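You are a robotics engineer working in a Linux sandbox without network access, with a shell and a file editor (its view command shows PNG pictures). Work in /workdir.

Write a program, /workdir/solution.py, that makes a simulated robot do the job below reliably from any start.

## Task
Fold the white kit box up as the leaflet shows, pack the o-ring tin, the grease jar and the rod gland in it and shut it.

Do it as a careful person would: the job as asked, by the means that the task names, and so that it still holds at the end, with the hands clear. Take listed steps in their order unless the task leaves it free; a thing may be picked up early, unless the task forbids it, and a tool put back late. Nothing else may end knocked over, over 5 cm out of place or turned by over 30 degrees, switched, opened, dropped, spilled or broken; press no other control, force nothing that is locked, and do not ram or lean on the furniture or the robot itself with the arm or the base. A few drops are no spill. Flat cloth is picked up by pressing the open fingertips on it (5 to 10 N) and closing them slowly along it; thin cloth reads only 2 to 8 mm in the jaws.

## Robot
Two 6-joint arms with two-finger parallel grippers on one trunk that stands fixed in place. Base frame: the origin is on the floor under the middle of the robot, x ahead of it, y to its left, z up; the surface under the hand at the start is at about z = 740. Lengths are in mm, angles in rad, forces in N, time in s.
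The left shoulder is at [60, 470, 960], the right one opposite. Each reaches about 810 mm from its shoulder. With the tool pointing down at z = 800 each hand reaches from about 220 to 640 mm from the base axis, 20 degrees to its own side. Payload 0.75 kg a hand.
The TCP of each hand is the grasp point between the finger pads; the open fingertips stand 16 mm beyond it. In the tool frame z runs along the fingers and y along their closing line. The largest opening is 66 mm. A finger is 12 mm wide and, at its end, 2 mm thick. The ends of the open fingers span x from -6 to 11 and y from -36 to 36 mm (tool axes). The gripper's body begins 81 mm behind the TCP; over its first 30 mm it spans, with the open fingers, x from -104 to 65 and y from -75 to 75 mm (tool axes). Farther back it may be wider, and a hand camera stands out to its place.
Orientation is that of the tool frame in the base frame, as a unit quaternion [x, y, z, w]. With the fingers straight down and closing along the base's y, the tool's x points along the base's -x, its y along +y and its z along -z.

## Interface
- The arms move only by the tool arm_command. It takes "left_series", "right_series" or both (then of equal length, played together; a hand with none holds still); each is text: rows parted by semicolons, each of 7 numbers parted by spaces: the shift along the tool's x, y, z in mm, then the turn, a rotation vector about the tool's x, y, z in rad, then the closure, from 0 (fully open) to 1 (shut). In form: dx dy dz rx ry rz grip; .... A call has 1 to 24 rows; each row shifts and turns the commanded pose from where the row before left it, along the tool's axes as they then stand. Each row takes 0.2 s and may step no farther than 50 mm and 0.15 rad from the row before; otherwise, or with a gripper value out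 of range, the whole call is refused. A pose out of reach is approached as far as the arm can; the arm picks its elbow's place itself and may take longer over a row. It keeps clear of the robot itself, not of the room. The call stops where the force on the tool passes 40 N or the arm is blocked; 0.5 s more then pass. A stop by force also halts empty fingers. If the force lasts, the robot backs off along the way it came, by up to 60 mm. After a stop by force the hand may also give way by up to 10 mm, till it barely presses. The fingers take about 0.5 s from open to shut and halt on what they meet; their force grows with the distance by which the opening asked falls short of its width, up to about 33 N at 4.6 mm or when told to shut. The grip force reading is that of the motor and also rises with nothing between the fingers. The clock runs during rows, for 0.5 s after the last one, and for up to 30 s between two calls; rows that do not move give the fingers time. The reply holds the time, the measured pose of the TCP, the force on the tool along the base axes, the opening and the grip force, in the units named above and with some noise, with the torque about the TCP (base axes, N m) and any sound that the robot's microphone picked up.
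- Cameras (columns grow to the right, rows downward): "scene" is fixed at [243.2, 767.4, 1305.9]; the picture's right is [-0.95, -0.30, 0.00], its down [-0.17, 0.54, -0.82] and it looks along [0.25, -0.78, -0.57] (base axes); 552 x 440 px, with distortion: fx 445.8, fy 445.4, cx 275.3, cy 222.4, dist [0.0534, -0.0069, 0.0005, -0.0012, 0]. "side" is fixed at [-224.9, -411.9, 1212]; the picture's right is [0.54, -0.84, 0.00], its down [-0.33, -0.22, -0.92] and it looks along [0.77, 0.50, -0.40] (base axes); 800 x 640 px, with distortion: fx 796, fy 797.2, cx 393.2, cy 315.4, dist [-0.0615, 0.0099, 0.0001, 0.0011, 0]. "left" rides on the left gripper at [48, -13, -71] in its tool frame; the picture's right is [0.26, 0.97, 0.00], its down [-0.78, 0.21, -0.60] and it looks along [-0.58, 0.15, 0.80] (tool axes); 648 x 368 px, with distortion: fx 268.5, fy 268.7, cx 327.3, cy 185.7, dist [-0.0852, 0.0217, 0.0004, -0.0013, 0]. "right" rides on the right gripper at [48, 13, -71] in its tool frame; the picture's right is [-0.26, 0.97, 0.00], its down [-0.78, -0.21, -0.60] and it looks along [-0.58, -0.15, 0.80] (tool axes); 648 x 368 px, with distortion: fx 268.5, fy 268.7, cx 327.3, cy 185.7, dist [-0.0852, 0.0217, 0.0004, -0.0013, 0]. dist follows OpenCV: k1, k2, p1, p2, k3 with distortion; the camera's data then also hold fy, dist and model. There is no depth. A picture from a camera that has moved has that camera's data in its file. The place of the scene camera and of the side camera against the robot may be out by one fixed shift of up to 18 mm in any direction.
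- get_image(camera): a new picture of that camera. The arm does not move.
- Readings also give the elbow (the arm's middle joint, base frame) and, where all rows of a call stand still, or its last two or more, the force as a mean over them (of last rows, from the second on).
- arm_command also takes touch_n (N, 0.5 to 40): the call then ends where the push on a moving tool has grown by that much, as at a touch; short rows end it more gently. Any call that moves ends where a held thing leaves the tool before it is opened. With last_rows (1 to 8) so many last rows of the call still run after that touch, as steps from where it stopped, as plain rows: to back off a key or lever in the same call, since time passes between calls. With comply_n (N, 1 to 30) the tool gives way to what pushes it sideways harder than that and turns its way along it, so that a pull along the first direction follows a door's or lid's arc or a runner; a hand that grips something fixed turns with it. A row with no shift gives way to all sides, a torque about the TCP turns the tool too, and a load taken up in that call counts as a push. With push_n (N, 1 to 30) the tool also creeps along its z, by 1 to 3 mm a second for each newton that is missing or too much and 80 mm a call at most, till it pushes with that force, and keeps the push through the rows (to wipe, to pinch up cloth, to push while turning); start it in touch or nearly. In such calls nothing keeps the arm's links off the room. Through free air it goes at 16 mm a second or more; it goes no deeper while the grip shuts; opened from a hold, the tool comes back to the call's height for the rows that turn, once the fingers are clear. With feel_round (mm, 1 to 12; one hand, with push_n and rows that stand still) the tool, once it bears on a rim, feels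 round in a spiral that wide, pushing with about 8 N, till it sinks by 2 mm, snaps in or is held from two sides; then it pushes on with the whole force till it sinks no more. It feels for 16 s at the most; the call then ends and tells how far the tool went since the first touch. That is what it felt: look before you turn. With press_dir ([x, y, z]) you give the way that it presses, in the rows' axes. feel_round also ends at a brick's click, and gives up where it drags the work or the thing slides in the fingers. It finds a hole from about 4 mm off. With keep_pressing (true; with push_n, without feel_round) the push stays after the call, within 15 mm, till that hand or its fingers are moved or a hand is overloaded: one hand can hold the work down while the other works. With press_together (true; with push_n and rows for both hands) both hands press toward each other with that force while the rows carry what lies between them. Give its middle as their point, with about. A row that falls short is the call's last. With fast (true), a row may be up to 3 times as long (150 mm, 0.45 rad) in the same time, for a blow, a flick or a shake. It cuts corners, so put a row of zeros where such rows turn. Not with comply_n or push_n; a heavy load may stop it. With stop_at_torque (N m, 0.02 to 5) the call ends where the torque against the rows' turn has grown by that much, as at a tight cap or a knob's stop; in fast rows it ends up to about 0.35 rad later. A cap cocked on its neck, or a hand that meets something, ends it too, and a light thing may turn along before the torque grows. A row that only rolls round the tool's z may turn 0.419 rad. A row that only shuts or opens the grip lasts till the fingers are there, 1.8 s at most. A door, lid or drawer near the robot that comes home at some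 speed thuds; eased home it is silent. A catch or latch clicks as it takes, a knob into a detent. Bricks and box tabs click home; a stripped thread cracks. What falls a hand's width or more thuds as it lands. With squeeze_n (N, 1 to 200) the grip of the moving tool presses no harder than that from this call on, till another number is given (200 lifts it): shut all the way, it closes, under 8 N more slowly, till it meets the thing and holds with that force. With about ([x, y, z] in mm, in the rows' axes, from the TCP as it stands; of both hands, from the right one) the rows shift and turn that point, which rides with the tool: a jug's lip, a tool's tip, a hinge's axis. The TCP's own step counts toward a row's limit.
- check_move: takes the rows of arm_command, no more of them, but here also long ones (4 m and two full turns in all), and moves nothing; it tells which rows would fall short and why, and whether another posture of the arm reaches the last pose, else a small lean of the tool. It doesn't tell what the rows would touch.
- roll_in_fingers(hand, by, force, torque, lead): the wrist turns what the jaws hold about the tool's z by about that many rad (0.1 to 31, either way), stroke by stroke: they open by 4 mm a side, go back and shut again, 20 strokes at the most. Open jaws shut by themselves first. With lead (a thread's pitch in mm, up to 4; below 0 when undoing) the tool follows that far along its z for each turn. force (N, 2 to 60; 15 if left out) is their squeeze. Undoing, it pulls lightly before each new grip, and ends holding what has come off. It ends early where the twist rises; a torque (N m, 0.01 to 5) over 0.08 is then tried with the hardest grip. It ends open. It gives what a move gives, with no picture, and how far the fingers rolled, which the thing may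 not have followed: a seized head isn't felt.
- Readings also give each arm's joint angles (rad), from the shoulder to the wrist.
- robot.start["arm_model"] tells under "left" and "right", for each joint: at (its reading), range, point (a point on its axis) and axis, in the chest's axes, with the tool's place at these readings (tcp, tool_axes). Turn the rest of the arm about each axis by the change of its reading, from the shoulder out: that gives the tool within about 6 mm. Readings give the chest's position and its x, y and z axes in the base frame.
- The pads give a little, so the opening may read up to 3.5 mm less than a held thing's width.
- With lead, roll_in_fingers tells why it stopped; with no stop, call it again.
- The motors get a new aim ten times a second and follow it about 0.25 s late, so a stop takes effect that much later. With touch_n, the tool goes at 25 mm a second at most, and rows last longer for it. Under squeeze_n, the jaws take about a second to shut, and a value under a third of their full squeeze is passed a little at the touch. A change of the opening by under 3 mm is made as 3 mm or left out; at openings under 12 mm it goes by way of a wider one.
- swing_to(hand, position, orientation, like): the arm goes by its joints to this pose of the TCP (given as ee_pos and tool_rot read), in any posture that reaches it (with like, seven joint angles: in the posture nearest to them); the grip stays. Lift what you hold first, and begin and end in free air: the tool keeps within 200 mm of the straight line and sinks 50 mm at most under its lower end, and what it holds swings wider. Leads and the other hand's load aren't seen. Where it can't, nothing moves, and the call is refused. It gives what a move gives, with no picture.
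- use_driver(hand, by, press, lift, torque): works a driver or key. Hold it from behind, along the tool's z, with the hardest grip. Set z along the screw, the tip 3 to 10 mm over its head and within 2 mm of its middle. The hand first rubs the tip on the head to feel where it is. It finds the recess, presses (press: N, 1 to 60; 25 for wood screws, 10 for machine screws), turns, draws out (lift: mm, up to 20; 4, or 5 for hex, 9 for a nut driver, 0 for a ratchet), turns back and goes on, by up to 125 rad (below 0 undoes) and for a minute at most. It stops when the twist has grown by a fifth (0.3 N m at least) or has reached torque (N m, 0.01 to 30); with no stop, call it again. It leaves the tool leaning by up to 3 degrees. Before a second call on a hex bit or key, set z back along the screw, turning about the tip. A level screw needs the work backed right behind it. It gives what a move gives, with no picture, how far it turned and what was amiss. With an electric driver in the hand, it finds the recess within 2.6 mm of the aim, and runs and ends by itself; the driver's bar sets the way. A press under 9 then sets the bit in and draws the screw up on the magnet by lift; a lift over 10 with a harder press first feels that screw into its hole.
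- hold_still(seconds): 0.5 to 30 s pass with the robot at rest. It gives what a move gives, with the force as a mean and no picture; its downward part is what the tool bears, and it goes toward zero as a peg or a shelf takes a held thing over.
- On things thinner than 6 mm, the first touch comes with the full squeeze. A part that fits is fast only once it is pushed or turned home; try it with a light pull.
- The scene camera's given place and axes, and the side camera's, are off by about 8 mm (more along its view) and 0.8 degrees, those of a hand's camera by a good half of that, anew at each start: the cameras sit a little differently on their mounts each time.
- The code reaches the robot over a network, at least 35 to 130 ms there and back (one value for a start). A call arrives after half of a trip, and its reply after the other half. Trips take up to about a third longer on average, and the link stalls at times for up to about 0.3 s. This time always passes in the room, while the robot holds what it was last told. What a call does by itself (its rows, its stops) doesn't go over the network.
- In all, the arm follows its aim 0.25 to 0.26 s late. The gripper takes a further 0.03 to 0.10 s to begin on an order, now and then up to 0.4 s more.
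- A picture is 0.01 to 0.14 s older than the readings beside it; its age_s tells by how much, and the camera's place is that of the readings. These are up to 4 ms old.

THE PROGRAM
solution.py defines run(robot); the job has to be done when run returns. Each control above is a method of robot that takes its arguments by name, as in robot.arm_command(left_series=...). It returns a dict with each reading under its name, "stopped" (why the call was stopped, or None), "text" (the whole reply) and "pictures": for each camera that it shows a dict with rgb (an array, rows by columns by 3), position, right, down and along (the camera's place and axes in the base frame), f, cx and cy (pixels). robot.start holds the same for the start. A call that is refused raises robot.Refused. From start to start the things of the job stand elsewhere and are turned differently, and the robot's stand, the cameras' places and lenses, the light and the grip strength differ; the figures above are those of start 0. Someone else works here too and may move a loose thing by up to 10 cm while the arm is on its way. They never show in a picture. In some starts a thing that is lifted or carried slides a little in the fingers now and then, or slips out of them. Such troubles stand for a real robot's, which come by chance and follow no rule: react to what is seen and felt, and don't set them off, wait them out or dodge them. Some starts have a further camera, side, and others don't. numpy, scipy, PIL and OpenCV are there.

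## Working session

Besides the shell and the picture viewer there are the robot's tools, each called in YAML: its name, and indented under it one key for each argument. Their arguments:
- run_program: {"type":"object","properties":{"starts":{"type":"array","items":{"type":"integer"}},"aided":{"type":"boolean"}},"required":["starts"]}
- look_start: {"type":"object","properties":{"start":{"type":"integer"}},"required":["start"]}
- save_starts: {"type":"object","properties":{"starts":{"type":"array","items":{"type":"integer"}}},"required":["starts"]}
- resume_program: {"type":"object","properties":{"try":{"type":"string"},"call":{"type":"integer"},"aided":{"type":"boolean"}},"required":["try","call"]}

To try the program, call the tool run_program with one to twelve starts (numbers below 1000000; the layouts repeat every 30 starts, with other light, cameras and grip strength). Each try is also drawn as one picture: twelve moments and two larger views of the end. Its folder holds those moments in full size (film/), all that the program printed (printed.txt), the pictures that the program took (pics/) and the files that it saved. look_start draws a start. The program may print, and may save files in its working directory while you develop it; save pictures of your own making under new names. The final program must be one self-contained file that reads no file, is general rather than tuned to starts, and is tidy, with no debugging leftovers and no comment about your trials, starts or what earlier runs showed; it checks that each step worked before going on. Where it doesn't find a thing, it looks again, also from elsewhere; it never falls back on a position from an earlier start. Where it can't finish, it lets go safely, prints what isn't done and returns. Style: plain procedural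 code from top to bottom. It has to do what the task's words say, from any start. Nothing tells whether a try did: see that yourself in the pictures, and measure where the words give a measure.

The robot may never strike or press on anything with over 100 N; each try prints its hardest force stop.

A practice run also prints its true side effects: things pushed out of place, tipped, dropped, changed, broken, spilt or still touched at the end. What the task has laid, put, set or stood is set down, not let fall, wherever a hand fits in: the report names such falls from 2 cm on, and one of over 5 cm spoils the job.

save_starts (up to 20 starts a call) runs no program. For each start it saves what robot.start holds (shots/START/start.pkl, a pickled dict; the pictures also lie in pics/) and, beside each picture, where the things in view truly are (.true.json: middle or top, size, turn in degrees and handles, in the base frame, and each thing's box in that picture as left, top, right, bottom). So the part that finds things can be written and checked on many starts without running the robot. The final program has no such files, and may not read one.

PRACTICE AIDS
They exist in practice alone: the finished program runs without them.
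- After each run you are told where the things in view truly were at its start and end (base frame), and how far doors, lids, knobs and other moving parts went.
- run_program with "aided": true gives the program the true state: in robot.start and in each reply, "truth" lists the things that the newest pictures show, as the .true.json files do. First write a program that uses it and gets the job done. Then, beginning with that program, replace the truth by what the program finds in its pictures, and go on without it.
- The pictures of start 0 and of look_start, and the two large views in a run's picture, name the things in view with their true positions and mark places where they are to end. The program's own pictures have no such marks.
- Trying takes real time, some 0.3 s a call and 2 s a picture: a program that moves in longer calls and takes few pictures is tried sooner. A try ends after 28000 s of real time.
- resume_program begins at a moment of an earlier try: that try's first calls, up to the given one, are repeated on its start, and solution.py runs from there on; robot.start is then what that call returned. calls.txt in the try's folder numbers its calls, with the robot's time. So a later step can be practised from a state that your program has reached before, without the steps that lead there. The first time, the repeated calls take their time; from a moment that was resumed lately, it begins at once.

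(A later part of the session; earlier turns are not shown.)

```bash
cd /workdir; ls; ls dev runs; cat b.sh lg.sh; wc -l dev/*.py; cat dev/core.py
```

```text
__pycache__
b.sh
dev
geo.py
lg.sh
lib0.py
pics
rect.py
runs
shots
solution.py
start0
tab.py
v
dev:
aud.py
core.py
ctl.py
do.py
e1.py
e2.py
e3.py
e4.py
e5.py
e6.py
e7.py
e8.py
e9.py
fing.py
fing2.py
fit0.py
fr.py
hull.py
kin.py
kin2.py
lay.py
lib.py
model.py
mont.py
ops.py
opt.py
stiff.py
stiff2.py
t2.py
t3.py
t4.py
vis.py

runs:
003_start0
004_start11
005_start0
005_start12
005_start26
005_start7
006_start14
007_start14
008_start26
009_start26
010_start26
011_start26
012_start26
013_start26
#!/bin/bash
cd /workdir; cat dev/core.py dev/vis.py dev/ctl.py dev/model.py dev/ops.py dev/do.py "$@" > solution.py; python3 -m py_compile solution.py
#!/bin/bash
d=$(ls -d /workdir/runs/*_start* | tail -1); echo $d; grep -v '^#[0-9]*  [lr] ' $d/log.txt | sed 's/ dq \[[^]]*\]//' | cut -c1-${1:-230}
   16 dev/aud.py
   23 dev/core.py
  152 dev/ctl.py
   33 dev/do.py
   17 dev/e1.py
   17 dev/e2.py
   20 dev/e3.py
   25 dev/e4.py
   14 dev/e5.py
   29 dev/e6.py
   24 dev/e7.py
   22 dev/e8.py
   10 dev/e9.py
   61 dev/fing.py
   65 dev/fing2.py
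   75 dev/fit0.py
   19 dev/fr.py
   32 dev/hull.py
   44 dev/kin.py
   29 dev/kin2.py
   22 dev/lay.py
   90 dev/lib.py
   22 dev/model.py
   13 dev/mont.py
   46 dev/ops.py
   24 dev/opt.py
   16 dev/stiff.py
   14 dev/stiff2.py
   16 dev/t2.py
   13 dev/t3.py
   14 dev/t4.py
   97 dev/vis.py
 1114 total
import numpy as np, time, os, pickle, cv2
from scipy.spatial.transform import Rotation as Rot
from scipy.ndimage import map_coordinates
np.set_printoptions(precision=1,suppress=True,linewidth=200)
DOWN=np.array([[-1.,0,0],[0,1,0],[0,0,-1]]); UP=np.array([0,0,1.])
def turn(ax,a): return Rot.from_rotvec(np.asarray(ax,float)*np.radians(a)).as_matrix()
def Rz(a): return turn([0,0,1],a)
def Rx(a): return turn([1,0,0],a)
def Ry(a): return turn([0,1,0],a)
def unit(v): v=np.asarray(v,float); return v/np.linalg.norm(v)
def ori(az,tilt=0,roll=0): return Rz(az)@Ry(-tilt)@Rz(roll)@DOWN
def frame(z,y):
    z=unit(z); y=unit(np.asarray(y,float)-z*np.dot(y,z)); return np.column_stack([np.cross(y,z),y,z])
SH={'left':np.array([60,470,960.]),'right':np.array([60,-470,960.])}
L1,L2,L3,EO=305.9,300.0,199.8,0.1958
HANDS=('left','right')
def ik(h,T):
    w=T[:3,3]-L3*T[:3,2]-SH[h]; phi=np.arctan2(w[1],w[0]); r=np.hypot(w[0],w[1]); d0=np.hypot(r,w[2]); d=min(d0,L1+L2-.1)
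    a=np.arctan2(r,w[2])-np.arccos((L1*L1+d*d-L2*L2)/(2*L1*d)); b=np.pi-np.arccos((L1*L1+L2*L2-d*d)/(2*L1*L2))
    M=(Rz(np.degrees(phi))@Ry(np.degrees(a+b))).T@T[:3,:3]
    q4,q5,q6=np.arctan2(M[1,2],M[0,2]),np.arccos(np.clip(M[2,2],-1,1)),np.arctan2(M[2,1],-M[2,0])
    s=1 if h=='right' else -1
    return np.array([s*phi,a-EO,b+EO,s*q4,q5,s*q6]),d0
```

```bash
cd /workdir; cat dev/vis.py dev/ctl.py
```

```text
from scipy.ndimage import map_coordinates
TABLE=740.0; CARD=2.7
def H(R,p): T=np.eye(4); T[:3,:3]=R; T[:3,3]=p; return T
def inv(T): return H(T[:3,:3].T,-T[:3,:3].T@T[:3,3])
def app(T,P): return np.asarray(P,float)@T[:3,:3].T+T[:3,3]
def nudge(x): return H(Rot.from_rotvec(x[:3]).as_matrix(),x[3:6])
def diff(A,B):
    D=inv(A)@B; return np.r_[Rot.from_matrix(D[:3,:3]).as_rotvec(),D[:3,3]]
def given(c):
    U,_,V=np.linalg.svd(np.column_stack([c['right'],c['down'],c['along']])); return H(U@V,c['position'])
def pix(c,Q):
    z=np.maximum(Q[...,2],1e-3); x=Q[...,0]/z;y=Q[...,1]/z
    k1,k2,p1,p2,k3=c['dist'];r=np.minimum(x*x+y*y,3);d=1+k1*r+k2*r*r+k3*r**3
    return np.stack([c['f']*(x*d+2*p1*x*y+p2*(r+2*x*x))+c['cx'],c['fy']*(y*d+p1*(r+2*y*y)+2*p2*x*y)+c['cy']],-1)
def project(c,T,P): return pix(c,app(inv(T),P))
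def mount0(h):
    s=1 if h=='left' else -1
    return H(Rot.from_euler('ZYX',[90-s*14.85,0,-36.65],degrees=True).as_matrix(),[48,-13*s,-71.])
def finger_edges(op):
    P=[];T=[];N=[]; y=op/2
    for s in(1,-1):
        for a,b,n in [((0,y,16.07),(5.6,y,16.07),(0,0,1)),((-2.8,y+.2,14.07),(-16.3,y+3.9,-23.9),(-1,0,0)),((8.3,y+3.36,13.07),(13.4,y+14,-11.9),(1,1,0))]:
            a,b,n=np.array([a,b,n])*[1,s,1]
            for u in np.linspace(0,1,10): P.append(a+(b-a)*u);T.append(unit(b-a));N.append(n)
    return np.array(P),np.array(T),np.array(N,float)
def normals(c,T,P,Tn,N):
    u=project(c,T,P); t=project(c,T,P+Tn*.3)-u; t/=np.linalg.norm(t,axis=1,keepdims=True)+1e-12; n=np.c_[t[:,1],-t[:,0]]
    return u,n*np.sign(((project(c,T,P+N*.3)-u)*n).sum(1))[:,None],t
def gauss_newton(f,x,steps,W,scale,x0=None,its=3):
    x0=np.zeros(len(x)) if x0 is None else x0
    for _ in range(its):
        r=f(x); J=np.array([(f(x+d)-r)/d.sum() for d in np.diag(steps)]).T
        w=1/(1+(r/(2*scale))**2)/scale**2; A=J.T@(J*w[:,None])
        x=x-np.linalg.solve(A+W,J.T@(w*r)+W@(x-x0))
    return x,A,f(x)
def fit_mount(h,c,op):
    g=cv2.GaussianBlur(c['rgb'].astype(np.float32).mean(2),(0,0),0.6); M=finger_edges(op); x=np.zeros(6)
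    W=np.diag([1/.005]*3+[1/3.6]*3)**2
    for rg in(30,22,15,8,4,2,2):
        u,n,_=normals(c,mount0(h)@nudge(x),*M); s=np.arange(-rg-2,rg+2.01,.25); X=u[:,None]+n[:,None]*s[None,:,None]
        pr=map_coordinates(g,[X[...,1],X[...,0]],order=1,mode='nearest'); d=pr[:,12:-4]-pr[:,4:-12]; d[pr[:,:-16]>75]=0
        tg=u+n*s[8:-8][d.argmax(1)][:,None]; ok=d.max(1)>25
        x,A,r=gauss_newton(lambda x:((project(c,mount0(h)@nudge(x),M[0])-tg)*n).sum(1)[ok],x,[1e-4]*3+[.01]*3,W,rg/5)
    return mount0(h)@nudge(x),(abs(r)<0.8).sum()/len(ok)
def finger_mask(c,M,op):
    m=np.zeros(c['rgb'].shape[:2],np.uint8); y=op/2
    for s in(1,-1):
        V=np.array([(x,s*(y+yy),z) for x,yy,z in[(-2.1,0,16),(7.7,0,16),(7.7,2,16),(-2.1,2,16),(-22,5,-40),(19,5,-40),(19,26,-40),(-22,26,-40)]])
        V2=np.array([(x,s*(y+yy),z) for x in(-26,21) for yy,z in[(5,-40),(28,-40),(28,-62),(4,-62)]])
        for U in(V,V2):
            E=np.array([a+(b-a)*u for a in U for b in U for u in(0,.25,.5)])
            cv2.fillConvexPoly(m,cv2.convexHull(np.clip(project(c,M,E),-3000,3000).astype(np.int32)),1)
    return cv2.dilate(m,np.ones((5,5)))>0
HALF=[(0,-198.4),(35,-198.4),None,(38,-201.4),(68,-201.4),None,(71,-198.4),(91.4,-198.4),(94.1,-143),None,(99.5,-143),(138.5,-143),(148,-123),(147.7,-83.3),None,(149.5,-83.3),(149.5,83.3),None,(147.3,83.3),(147,123.5),(137.3,143),(104,143),None,(104.7,150.2),(115.6,159.9),(123.6,171),(130.9,184.5),(136,195.7),(135.3,276.7),(91.5,293.9),None,(85.6,303),(74.7,344.8),(0,344.8)]
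LINES=[((38,-79.7),(68,-79.7),1,3.),((99,-88),(99,-136),1,1.8),((97.7,88),(97.7,136),1,2.),((96.2,-75),(96.2,75),2,5),((0,86.4),(90,86.4),2,5),((103,83.2),(143,83.2),2,5),((103,-82.6),(143,-82.6),2,5),((0,139.4),(85,139.4),2,5),((91,152),(91,288),2,5),((0,300.2),(80,300.2),2,5)]
def blank(step=5):
    P=[];N=[];K=[];I=[]
    segs=[(a,b,0,0) for a,b in zip(HALF,HALF[1:]) if a and b]+LINES
    for s in(1,-1):
        for i,(a,b,k,w) in enumerate(segs):
            a=np.array(a,float);b=np.array(b,float);L=np.linalg.norm(b-a); t=(b-a)/L; n=max(1,int((L-3)/step))
            for u in (np.arange(n)-(n-1)/2)*step+L/2:
                P.append([*((a+t*u)*[s,1]),CARD]);N.append([t[1]*s,-t[0],0]);K.append(k);I.append(i)
    return np.array(P),np.cross([0,0,1],N),np.array(N),np.array(K),np.array(I),segs
def search(c,T,P,Tn,N,K,rg,mask):
    if 'g' not in c: c['g']=cv2.GaussianBlur(c['rgb'].astype(np.float32),(0,0),0.7); c['white']=np.percentile(c['g'][...,2],92)
    g=c['g']; white=c['white']; u,n,t=normals(c,T,P,Tn,N); hh,ww=g.shape[:2]
    s=np.arange(-rg-5,rg+5.01,.5); X=u[:,None]+n[:,None]*s[None,:,None]
    get=lambda im,X,**k:map_coordinates(im,[X[...,1],X[...,0]],order=1,cval=np.nan,**k)
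    pr=np.mean([get(g[...,2],X+t[:,None]*k) for k in(-1.5,0,1.5)],0)/white
    if mask is not None: pr[get(mask.astype(np.float32),X)>0]=np.nan
    at=lambda k:pr[:,10+k:pr.shape[1]-10+k]
    step=np.where(at(-6)>0.72,at(-2)-at(2),0)/0.13
    slit=np.where(np.minimum(at(-10),at(10))>0.72,np.minimum(at(-10),at(10))-(at(-2)+at(0)+at(2))/3,0)/0.13
    lo=(at(-3)+at(-1)+at(1)+at(3))/4
    crease=np.where((lo>0.65)&(abs(at(-10)-at(10))<0.06),(at(-10)+at(-9)+at(9)+at(10))/4-lo,0)/0.03
    d=np.nan_to_num(np.choose(K[:,None],[step,slit,crease])); d[np.isnan(at(-10)+at(10)+at(0))]=0
    k=(d*(1-0.3*(s[10:-10]/rg)**2)).argmax(1); r=np.arange(len(P)); ok=(d[r,k]>1)&(k>0)&(k<d.shape[1]-1)&(app(inv(T),P)[:,2]>20)
    k=np.clip(k,1,d.shape[1]-2)
    k=np.clip(k+np.stack([d[r,k-1],d[r,k],d[r,k+1]]).argmax(0)-1,1,d.shape[1]-2)
    a,b,e=d[r,k-1],d[r,k],d[r,k+1]; ok&=(a>0)&(e>0)
    off=s[10:-10][k]+0.5*np.clip((a-e)/(2*(a-2*b+e)-1e-9),-.5,.5)
    return u+n*off[:,None],n,ok
def fit_view(c,T0,M,W,mask,ranges):
    P,Tn,N,K=M[:4]; x=np.zeros(6)
    for rg in ranges:
        tg,n,ok=search(c,T0@nudge(x),P,Tn,N,K,rg,mask)
        if rg>8: ok&=K<2
        wt=np.where(K==2,0.5,1)[ok]
        x,A,r=gauss_newton(lambda x:((project(c,T0@nudge(x),P[ok])-tg[ok])*n[ok]).sum(1)*wt,x,[1e-4]*3+[.01]*3,W,max(0.6,rg/3),its=2)
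    T=T0@nudge(x); res=np.full(len(P),np.nan); res[ok]=-r/wt/((project(c,T,P+N)-project(c,T,P))*n).sum(1)[ok]
    return T,A,r,res
def fk(h,q):
    s=1 if h=='right' else -1
    def J(ax,a): return H(Rot.from_rotvec(np.eye(3)[ax]*a).as_matrix(),[0,0,0])
    def Z(l): return H(np.eye(3),[0,0,l])
    return H(np.eye(3),SH[h])@J(2,s*q[0])@J(1,q[1]+EO)@Z(L1)@J(1,q[2]-EO)@Z(L2)@J(2,s*q[3])@J(1,q[4])@Z(L3)@J(2,s*q[5])
class S: pass
FRIC=np.radians([.15,.95,.35,.15,.2,.15])
STIFF=np.array([150,200,170,60,85,40])*1e3
def jac(h,q,p=(2.8,0,16)):
    a=app(fk(h,q),p); return np.array([(app(fk(h,q+d),p)-a)/1e-5 for d in np.eye(6)*1e-5]).T
def log(*a):
    print(*a,file=S.out,flush=True)
def joints(h): return np.array(S.r[h+'_joint angles'])[[0,1,3,4,5,6]]
def readpose(h): return H(Rot.from_quat(S.r[h+'_tool_rot']).as_matrix(),S.r[h+'_ee_pos'])
def init(robot):
    S.robot=robot; S.r=robot.start; S.cmd={}; S.grip={}; S.log=[]; S.truth={}; S.out=open('log.txt','w'); S.calls=0
    S.data=[]; S.goal={}; S.dir={}; S.sag={}; S.mount={}
    S.x=np.zeros(27); S.P=np.diag(np.r_[np.tile([.03,.015,.02,.06,.035,.04,.01,.01,.005,6,6,6],2),.02,4,4]**2)
    for h in HANDS:
        S.cmd[h]=readpose(h); S.grip[h]=0.0; S.dir[h]=np.zeros(6); S.sag[h]=np.radians([0,.7,-.2,0,.15,0])
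    note(robot.start)
def note(r):
    for t in r.get('truth') or []: S.truth[t['name'].replace('white kit box ','')]=t
def base(h,x):
    k=12*(h=='right'); return H(np.eye(3),SH[h])@nudge(x[k+6:k+12])@H(np.eye(3),-SH[h]),x[k:k+6]
def tool(h,q=None,x=None):
    B,d=base(h,S.x if x is None else x); return B@fk(h,(joints(h) if q is None else q)+d)
def solve(h,T):
    B,d=base(h,S.x); q,r=ik(h,inv(B)@T); return q-d,r
def boxT(x=None):
    x=S.x if x is None else x; return H(Rz(np.degrees(x[24])),[x[25],x[26],TABLE])
def txt(rs): return '; '.join(' '.join('%.5f'%v for v in r) for r in rs)
def line(A,B,step=35,rstep=.11):
    rv=Rot.from_matrix(A[:3,:3].T@B[:3,:3]).as_rotvec(); d=B[:3,3]-A[:3,3]
    n=int(max(1,np.ceil(np.linalg.norm(d)/step),np.ceil(np.linalg.norm(rv)/rstep)))
    return [H(A[:3,:3]@Rot.from_rotvec(rv*i/n).as_matrix(),A[:3,3]+d*i/n) for i in range(1,n+1)]
def goal(h): return S.goal.get(h) if h in S.goal else tool(h)
def play(paths,tag='',**kw):
    """paths: hand -> list of (T,g) in true coordinates, one a row"""
    n=max(len(v) for v in paths.values()); cmds={}; far=None
    for h,v in paths.items():
        v=v+[v[-1]]*(n-len(v)); q0=solve(h,goal(h))[0]; out=[]
        for T,g,*F in v:
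            q,d=solve(h,T)
            if d>590 or abs(q[5])>3 or abs(q[3])>3 or q[1]>1.16: far=(h,T[:3,3],d,q*57.3)
            if d>604 or abs(q[5])>3.05: raise RuntimeError('far %s'%(far,))
            S.dir[h]=np.clip(S.dir[h]+(q-q0)/np.radians(.15),-1,1); q0=q
            out.append((fk(h,q-S.sag[h]+FRIC*S.dir[h]+(jac(h,q).T@F[0]/STIFF if F else 0)),g))
        cmds[h]=out; S.goal[h]=v[-1][0]
    if far: log('!! far',*far)
    rows={h:[] for h in paths}; at=dict(S.cmd)
    for i in range(n):
        k=max(len(line(at[h],cmds[h][i][0],49,.148)) for h in paths)
        for h in paths:
            A=at[h]; B,g=cmds[h][i]; rv=Rot.from_matrix(A[:3,:3].T@B[:3,:3]).as_rotvec()/k
            for j in range(k): rows[h].append([*((A[:3,:3]@Rot.from_rotvec(rv*j).as_matrix()).T@(B[:3,3]-A[:3,3])/k),*rv,g])
            at[h]=B; S.grip[h]=g
    S.cmd=at; ok=True; S.heard=[]
    for i in range(0,len(rows[h]),24):
        S.r=S.robot.arm_command(**{h+'_series':txt(rows[h][i:i+24]) for h in paths},**kw); S.calls+=1
        S.data.append({k:v for k,v in S.r.items() if k not in('pictures','truth','text')}|{'cmd':dict(S.cmd),'last':i+24>=len(rows[h])})
        extra=[l for l in S.r['text'].split('\n') if not l.startswith(('left_','right_','time_s','chest','left joints','right joints','truth','stops so far'))]
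        if extra: log('   >>',extra)
        if S.r['stopped'] or 'out of reach' in S.r['text']:
            ok=False
            for h in paths: show(h,'stopped'); S.cmd[h]=readpose(h); S.goal[h]=tool(h); S.dir[h]*=0
            break
    for h in paths: show(h,tag)
    return ok
def show(h,tag=''):
    T=tool(h); G=goal(h); B=boxT()
    log('#%d'%S.calls,tag,h[0],'t=%.1f'%S.r['time_s'],'box',app(inv(B),T[:3,3]),'err',B[:3,:3].T@(T[:3,3]-G[:3,3]),'dq',(joints(h)-solve(h,G)[0])*57.3,'F',S.r[h+'_wrist_force'],'op',S.r[h+'_opening'],'d %d'%solve(h,G)[1])
def way(h,Ts,g=None,step=35):
    A=goal(h); out=[]
    for B in Ts:
        if isinstance(B,tuple): B,g=B
        out+=[(T,S.grip[h] if g is None else g) for T in line(A,B,step)]; A=B
    return out
def move(h,Ts,g=None,step=35,tag='',extra=0,**kw):
    if not isinstance(Ts,list): Ts=[Ts]
    v=way(h,Ts,g,step); return play({h:v+[v[-1]]*extra},tag,**kw)
def jline(h,A,B):
    qa,qb=solve(h,A)[0],solve(h,B)[0]; n=int(max(1,np.ceil(max(abs(qb-qa)/[.07,.07,.09,.11,.11,.12]))))
    return [tool(h,qa+(qb-qa)*i/n) for i in range(1,n+1)]
def learn(h):
    k=abs(S.dir[h])>.99; S.sag[h]+=0.3*k*(joints(h)-solve(h,goal(h))[0])*[0,1,1,1,1,.5]
def travel(h,T,g=None,tag=''):
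    g=S.grip[h] if g is None else g
    ok=play({h:[(X,g) for X in jline(h,goal(h),T)]+[(T,g)]},tag)
    if ok: learn(h)
    return ok
def snap(cam,tag=''):
    r=S.robot.get_image(camera=cam); note(r); S.calls+=1
    c=r['pictures'][cam]
    S.log.append(dict(tag=tag,cam=cam,pic=dict(c),truth=r.get('truth'),x=S.x.copy(),mount=dict(S.mount),read={k:v for k,v in S.r.items() if k not in('pictures','truth')}))
    return c
def angles(tag=''):
    b=S.truth['white kit box']
    log('   [%s] #%d'%(tag,S.calls),b['centre'],b['yaw'],b['tilt'],{n:t['now'] for n,t in S.truth.items() if abs(t.get('now',0))>0.5})
def look(tag='',cams=('scene','side')):
    for c in cams: snap(c,tag)
    angles(tag)
def dump(): pickle.dump(S.log,open('log.pkl','wb')); pickle.dump(S.data,open('data.pkl','wb'))
def save(name):
    pickle.dump({k:v for k,v in vars(S).items() if k not in('robot','log','out','r') and not k.startswith('__')},open(name+'.pkl','wb')); log('saved',name,'at call',S.calls)
def load(path):
    for k,v in pickle.load(open(path,'rb')).items(): setattr(S,k,v)
    for h in HANDS: S.sag[h][0]=0
def calib_view(h,c,M):
    f=lambda x:inv(boxT(x))@tool(h,None,x)@S.mount[h]
    T0=f(S.x); J=np.array([diff(T0,f(S.x+d))/1e-4 for d in np.eye(len(S.x))*1e-4]).T
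    Q=np.diag([.002]*3+[.5]*3)**2; C=J@S.P@J.T+Q; W=np.linalg.inv(C); sg=np.sqrt(C[0,0]+C[1,1])
    mask=finger_mask(c,S.mount[h],S.r[h+'_opening']); best=None
    starts=[np.zeros(6)]+([s*np.linalg.cholesky(C)[:,k]*1.3 for k in range(3) for s in(1,-1)] if sg>.025 else [])
    for d in starts:
        T,A,r,res=fit_view(c,T0@nudge(d),M,W,mask,(30,20,12,8,4,3) if sg>.025 else (12,8,4,3)); sc=(abs(r)<1).sum()
        if best is None or sc>best[0]: best=(sc,T,A,len(r))
    sc,T,A,n=best
    z=diff(T0,T); z=np.linalg.solve(A+W*1e-3,(A+W)@z) if len(starts)==1 else z
    Rm=np.linalg.inv(A+W*1e-3)*2+Q; Sg=J@S.P@J.T+Rm; chi=z@np.linalg.solve(Sg,z)
    log('   calib',h,sc,n,'z',z*[57.3,57.3,57.3,1,1,1],'chi %.1f'%chi)
    if sc<40 or chi>60: return False
    qg=solve(h,goal(h))[0]
    K=S.P@J.T@np.linalg.inv(Sg); S.x=S.x+K@z; S.P=S.P-K@J@S.P; S.goal[h]=tool(h,qg); return True
def fit_reach(h,p,R,dmax=565):
    p=np.array(p,float)
    while ik(h,H(R,p))[1]>dmax: p=p+unit((SH[h]-p)*[1,1,0])*5
    return H(R,p)
def azim(h,p): return np.degrees(np.arctan2(p[1]-SH[h][1],p[0]-SH[h][0]))
def park(h): return H(ori(0),[330,400 if h=='left' else -400,1000])
def calibrate():
    b=S.truth['white kit box']; S.x[24:27]=np.radians(b['yaw']),*b['centre'][:2]; S.P[24:,24:]=np.diag([.005,.4,.4])**2
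    M=blank()
    for h in HANDS:
        S.mount[h],qual=fit_mount(h,S.r['pictures'][h] if S.r.get('pictures') else S.robot.start['pictures'][h],66); log(h,qual)
    for h,s in(('left',1),('right',-1)):
        if h=='right': travel('left',park('left'))
        else: travel('right',park('right'))
        for b,az,tilt,roll in [([-60,0,220],0,0,0),([-40,-40,120],0,10,45),([30,0,110],0,40,110),([0,0,150],0,10,0),([0,30,110],0,35,-110),([-80,0,110],40,30,0),([-60,s*100,130],-20,-10,-30)]:
            p=app(boxT(),b); travel(h,fit_reach(h,p,ori(azim(h,p)+az*s,tilt,s*roll))); calib_view(h,snap(h),M)
    travel('right',park('right'))
    log(S.x*np.r_[np.tile([57.3]*9+[1]*3,2),57.3,1,1],S.sag['left']*57.3,S.sag['right']*57.3)
def tipat(R,p,side=0,op=0,x=2.8):
    """tool pose (box frame R,p) with a fingertip at p"""
    return boxT()@H(R,np.asarray(p,float)-R@[x,side*op/2,16.07])
def lowtip(R,p,side=0,op=0):
    """as tipat, but p's height is that of the tip's lowest corner"""
    c=np.array([[x,y,0] for x in(-4.9,4.9) for y in((-2.1,2.1) if side==0 else (0,2.1*side))])@R.T
    return tipat(R,np.asarray(p,float)-[0,0,c[:,2].min()],side,op)

def truebox():
    b=S.truth['white kit box']; S.x[24:27]=np.radians(b['yaw']),*b['centre'][:2]
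def hold(h,p,tilt,roll=0,f=20):
    B=boxT(); yaw=np.degrees(S.x[24]); p=np.array([*p,0.])
    R=ori(azim(h,app(B,p))-yaw,tilt,roll)
    travel(h,lowtip(R,p+[0,0,100]),1.0); T=lowtip(R,p+[0,0,2.7])
    play({h:way(h,[lowtip(R,p+[0,0,12])])+way(h,[T])[-1:]+[(T,1.,np.array([0,0,-f*k])) for k in(.2,.5,1)]},'hold')
```

```bash
cd /workdir; cat dev/model.py dev/ops.py dev/do.py dev/e9.py
```

```text
def mirror(P,sx=1,sy=1): return np.array(P,float)*[sx,sy]
def sym(P): return np.r_[mirror(P),mirror(P,-1)[::-1]]
# name: parent, point on the crease, outward direction, outline
PANELS={'base':(None,(0,0),(1,0),sym([(96.5,-86.6),(96.5,86.6)]))}
for s,n in((1,'right'),(-1,'left')):
    PANELS[n+' side']=('base',(96.5*s,0),(s,0),mirror([(96.5,-83.3),(149.5,-83.3),(149.5,83.3),(96.5,83.3)],s))
    for e,m in((-1,' front ear'),(1,' back ear')):
        PANELS[n+m]=(n+' side',(123*s,83.3*e),(0,e),mirror([(99.3,83.3),(147.5,83.3),(147.5,123),(138,143),(99.3,143)],s,e))
PANELS['front wall']=('base',(0,-86.6),(0,-1),sym([(97.8,-86.6),(97.8,-139.5)]))
PANELS['wall top']=('front wall',(0,-139.5),(0,-1),sym([(94.1,-139.5),(94.1,-146.4)]))
PANELS['inner wall']=('wall top',(0,-146.4),(0,-1),sym([(94.1,-146.4),(91.4,-198.4),(71,-198.4),(68,-201.4),(38,-201.4),(35,-198.4)]))
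PANELS['back wall']=('base',(0,86.6),(0,1),sym([(96.5,86.6),(96.5,139.4)]))
PANELS['lid']=('back wall',(0,139.4),(0,1),sym([(91.5,139.4),(91.5,301)]))
for s,n in((1,'right'),(-1,'left')):
    PANELS[n+' lid wing']=('lid',(91.5*s,220),(s,0),mirror([(91.5,143),(104.7,150.2),(115.6,159.9),(123.6,171),(130.9,184.5),(136,195.7),(135.3,276.7),(91.5,293.9)],s))
PANELS['lid flap']=('lid',(0,301),(0,1),sym([(85.6,301),(74.7,344.8)]))
def panel_frames(ang):
    out={}
    for n,(par,p,d,_) in PANELS.items():
        if par is None: out[n]=np.eye(4); continue
        R=turn(np.cross([*d,0],UP),ang.get(n,0)); p=np.array([*p,CARD/2]); out[n]=out[par]@H(R,p-R@p)
    return out
def tip_pose(R,p,side=0,op=0):
    """tool pose with the lowest corner of a fingertip at height p[2], its inner edge over p[:2]"""
    c=np.array([[x,y,0] for x in(-4.9,4.9) for y in((-2.1,2.1) if side==0 else (0,2.1*side))])@R.T
    return H(R,np.asarray(p,float)-[0,0,c[:,2].min()]-R@[2.8,side*op/2,16.07])
def seg(keys,step=6):
    """keys: (T,g,F) -> rows"""
    out=[keys[0]]
    for (A,ga,Fa),(B,gb,Fb) in zip(keys,keys[1:]):
        L=line(A,B,step,.08); n=len(L)
        out+=[(T,ga+(gb-ga)*(i+1)/n,np.array(Fa)+(np.array(Fb)-Fa)*(i+1)/n) for i,T in enumerate(L)]
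    return out
Z3=np.zeros(3)
class Flap:
    def __init__(s,hinge,out,ahead,tilt):
        s.o=np.array([*hinge,0.]); s.n=np.array([*out,0.]); s.a=np.array([*ahead,0.]); s.tilt=tilt
    def ori(s,lean):
        R=turn(np.cross(UP,s.n),lean)@turn(np.cross(s.a,UP),s.tilt); return R@frame(-UP,np.cross(UP,s.a))
    def tip(s,r,z,lean):
        return tip_pose(s.ori(lean),s.o+s.n*r+UP*z,np.sign(np.cross(UP,s.a)@s.n),66)
    def polar(s,r,t,lean,along=0,across=0,z0=0):
        t=np.radians(t); u=s.n*np.cos(t)+UP*np.sin(t); v=-s.n*np.sin(t)+UP*np.cos(t)
        return s.tip(r*np.cos(t),z0+r*np.sin(t),lean),0.,-along*u+across*v
    def pick(s,w,top=40,push=6,lift=2):
        P=seg([(s.tip(w+8,12,5),0.,Z3),(s.tip(w+8,0,5),0.,Z3)],4)+[(s.tip(w+x,0,5),0.,-2*UP) for x in(8,5,2,0)]
        P+=[s.polar(w,0,5,f*push) for f in(.5,1,1)]+[s.polar(w,t,5,push,lift) for t in np.linspace(0,top,9)[1:]]
        return P+seg([P[-1],(s.tip(w+14,w*np.sin(np.radians(top)),5),0.,Z3),(s.tip(w+14,12,12),0.,Z3)],10)[1:]
    def fold(s,w,end,force):
        r=w*.72; k=[(s.tip(w+14,12,12),0.,Z3),(s.tip(w+10,2,12),0.,Z3),(s.tip(w-2,2,12),0.,Z3),(s.tip(w*.75,w*.28,12),0.,-3*s.n),(s.tip(w*.4,w*.5,12),0.,-3*s.n)]
        k+=[s.polar(r,t,12+max(0,t-90)*.2,0,force*t/end,2.7) for t in np.linspace(90,end,4)]
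        return seg(k)
    def leave(s,w,last):
        return seg([last,(s.tip(0,w*.8,15),0.,Z3),(s.tip(22,w*.8,10),0.,Z3),(s.tip(22,w+25,5),0.,Z3)],12)
def hold_pose(h,B,p,tilt,az=None,roll=0):
    if az is None: az=azim(h,app(B,[*p,0]))-np.degrees(np.arctan2(B[1,0],B[0,0]))
    return tip_pose(ori(az,tilt,roll),[*p,CARD])
def ear_path(s,e,tilt,end=135):
    """s: side, e: end; the inner finger sweeps the ear round its crease, then both pinch it to the side"""
    a=np.array([0,-e,0.]); R=turn(np.cross(a,UP),tilt)@frame(-UP,np.cross(UP,a)); side=-s*np.sign(np.cross(UP,a)[0])
    x0=96.5+6; z=28
    def at(u,v,op,z=z): return tip_pose(R,[s*(x0-u),e*(83.3+v),z],side,op),1-op/66,Z3
    k=[at(-32,40,66,75),at(-32,40,66),at(0,38,66),at(25,27,66),at(38,5,66),at(40,-15,66),at(38,-30,50),at(30,-34,33)]
    return seg(k,8)
def hold2(h,p,tilt,away):
    """closing axis along y, leaning back along y, housing toward x*away"""
    a=np.array([0,1. if h=='right' else -1.,0])
    return tip_pose(turn(np.cross(a,UP),tilt)@frame(-UP,[0,away,0]),[*p,CARD])
def world(P): B=boxT(); return [(B@T,g,B[:3,:3]@F) for T,g,F in P]
def lifted(T,dz): return H(np.eye(3),[0,0,dz])@T
def other(h): return 'left' if h=='right' else 'right'
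def ready(h): return H(ori(-40 if h=='left' else 40,10),[340,290 if h=='left' else -260,940])
def approach(h,T,g,dz=None):
    z=max(T[2,3]+20,TABLE+120); travel(h,lifted(T,z-T[2,3]),g); move(h,T,step=20)
def retreat(h):
    T=goal(h); move(h,lifted(T,max(15,TABLE+120-T[2,3])),step=20); travel(h,ready(h))
def press(h,Tb,f=20):
    T=boxT()@Tb; approach(h,lifted(T,10),1.)
    play({h:[(lifted(T,z),1.,Z3) for z in(6,3,0)]+[(T,1.,-f*k*UP) for k in(.2,.5,1)]},'press')
def hold3(p,ry,rx,rz): return tip_pose(Ry(ry)@Rx(rx)@Rz(rz)@DOWN,[*p,CARD])
def see(tag=''): look(tag,('scene','side')); truebox()
def place(x,y,yaw,pr,pl):
    a=S.x[24:27].copy(); b=np.array([np.radians(yaw),x,y]); n=int(max(np.linalg.norm(b[1:]-a[1:])/10,abs(b[0]-a[0])*25))+2
    Bs=[H(Rz(np.degrees(v[0])),[*v[1:],TABLE]) for v in np.linspace(a,b,n)]; P={}
    for h,p in(('right',pr),('left',pl)):
        for tilt in range(0,55,5):
            Ts=[tip_pose(ori(azim(h,app(B,[*p,0])),tilt),app(B,[*p,CARD])) for B in Bs]
            if max(ik(h,T)[1] for T in Ts)<520: break
        press(h,inv(Bs[0])@Ts[0],8); P[h]=[(T,1.,-8*UP) for T in Ts]
    play(P,'drag')
    for h in HANDS: retreat(h)
    see('placed')
def crease(h,f,w,Th,end=138,force=5,**k):
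    press(other(h),Th); P=world(f.pick(w,**k)); approach(h,P[0][0],0.); play({h:P},'pick'); see('picked')
    P=f.fold(w,end,force); play({h:world(P)},'fold'); S.robot.hold_still(seconds=5); S.calls+=1; look('held',('side',h))
    play({h:world(f.leave(w,P[-1]))}); retreat(h); retreat(other(h)); see('creased')
def ear(s,e):
    h='left' if e>0 else 'right'; press(other(h),hold2(other(h),(-s*10,-e*25),20,-s),15)
    P=world(ear_path(s,e,30 if s>0 else 15)); approach(h,P[0][0],0.); k=len(P)*2//3
    play({h:P[:k]},'sweep'); look('swept',('side',h)); play({h:P[k:]},'pinch'); S.robot.hold_still(seconds=4); S.calls+=1; look('held',('side',h))
    play({h:[(P[-1][0],0.)]*3}); retreat(h); retreat(other(h)); see('ear')
def run(robot):
    init(robot)
    try:
        load('/workdir/runs/008_start26/cal.pkl'); see()
        place(360,45,0,(0,-115),(0,150))
        crease('left',Flap((96.5,40),(1,0),(0,-1),38),53,hold3((-35,10),-11,34,17))
        place(435,45,0,(0,-115),(0,150))
        crease('right',Flap((-96.5,-20),(-1,0),(0,1),20),53,hold3((35,10),-10,-36,115)); save('sides')
        ear(-1,-1); ear(-1,1); save('near')
    finally: dump()
```

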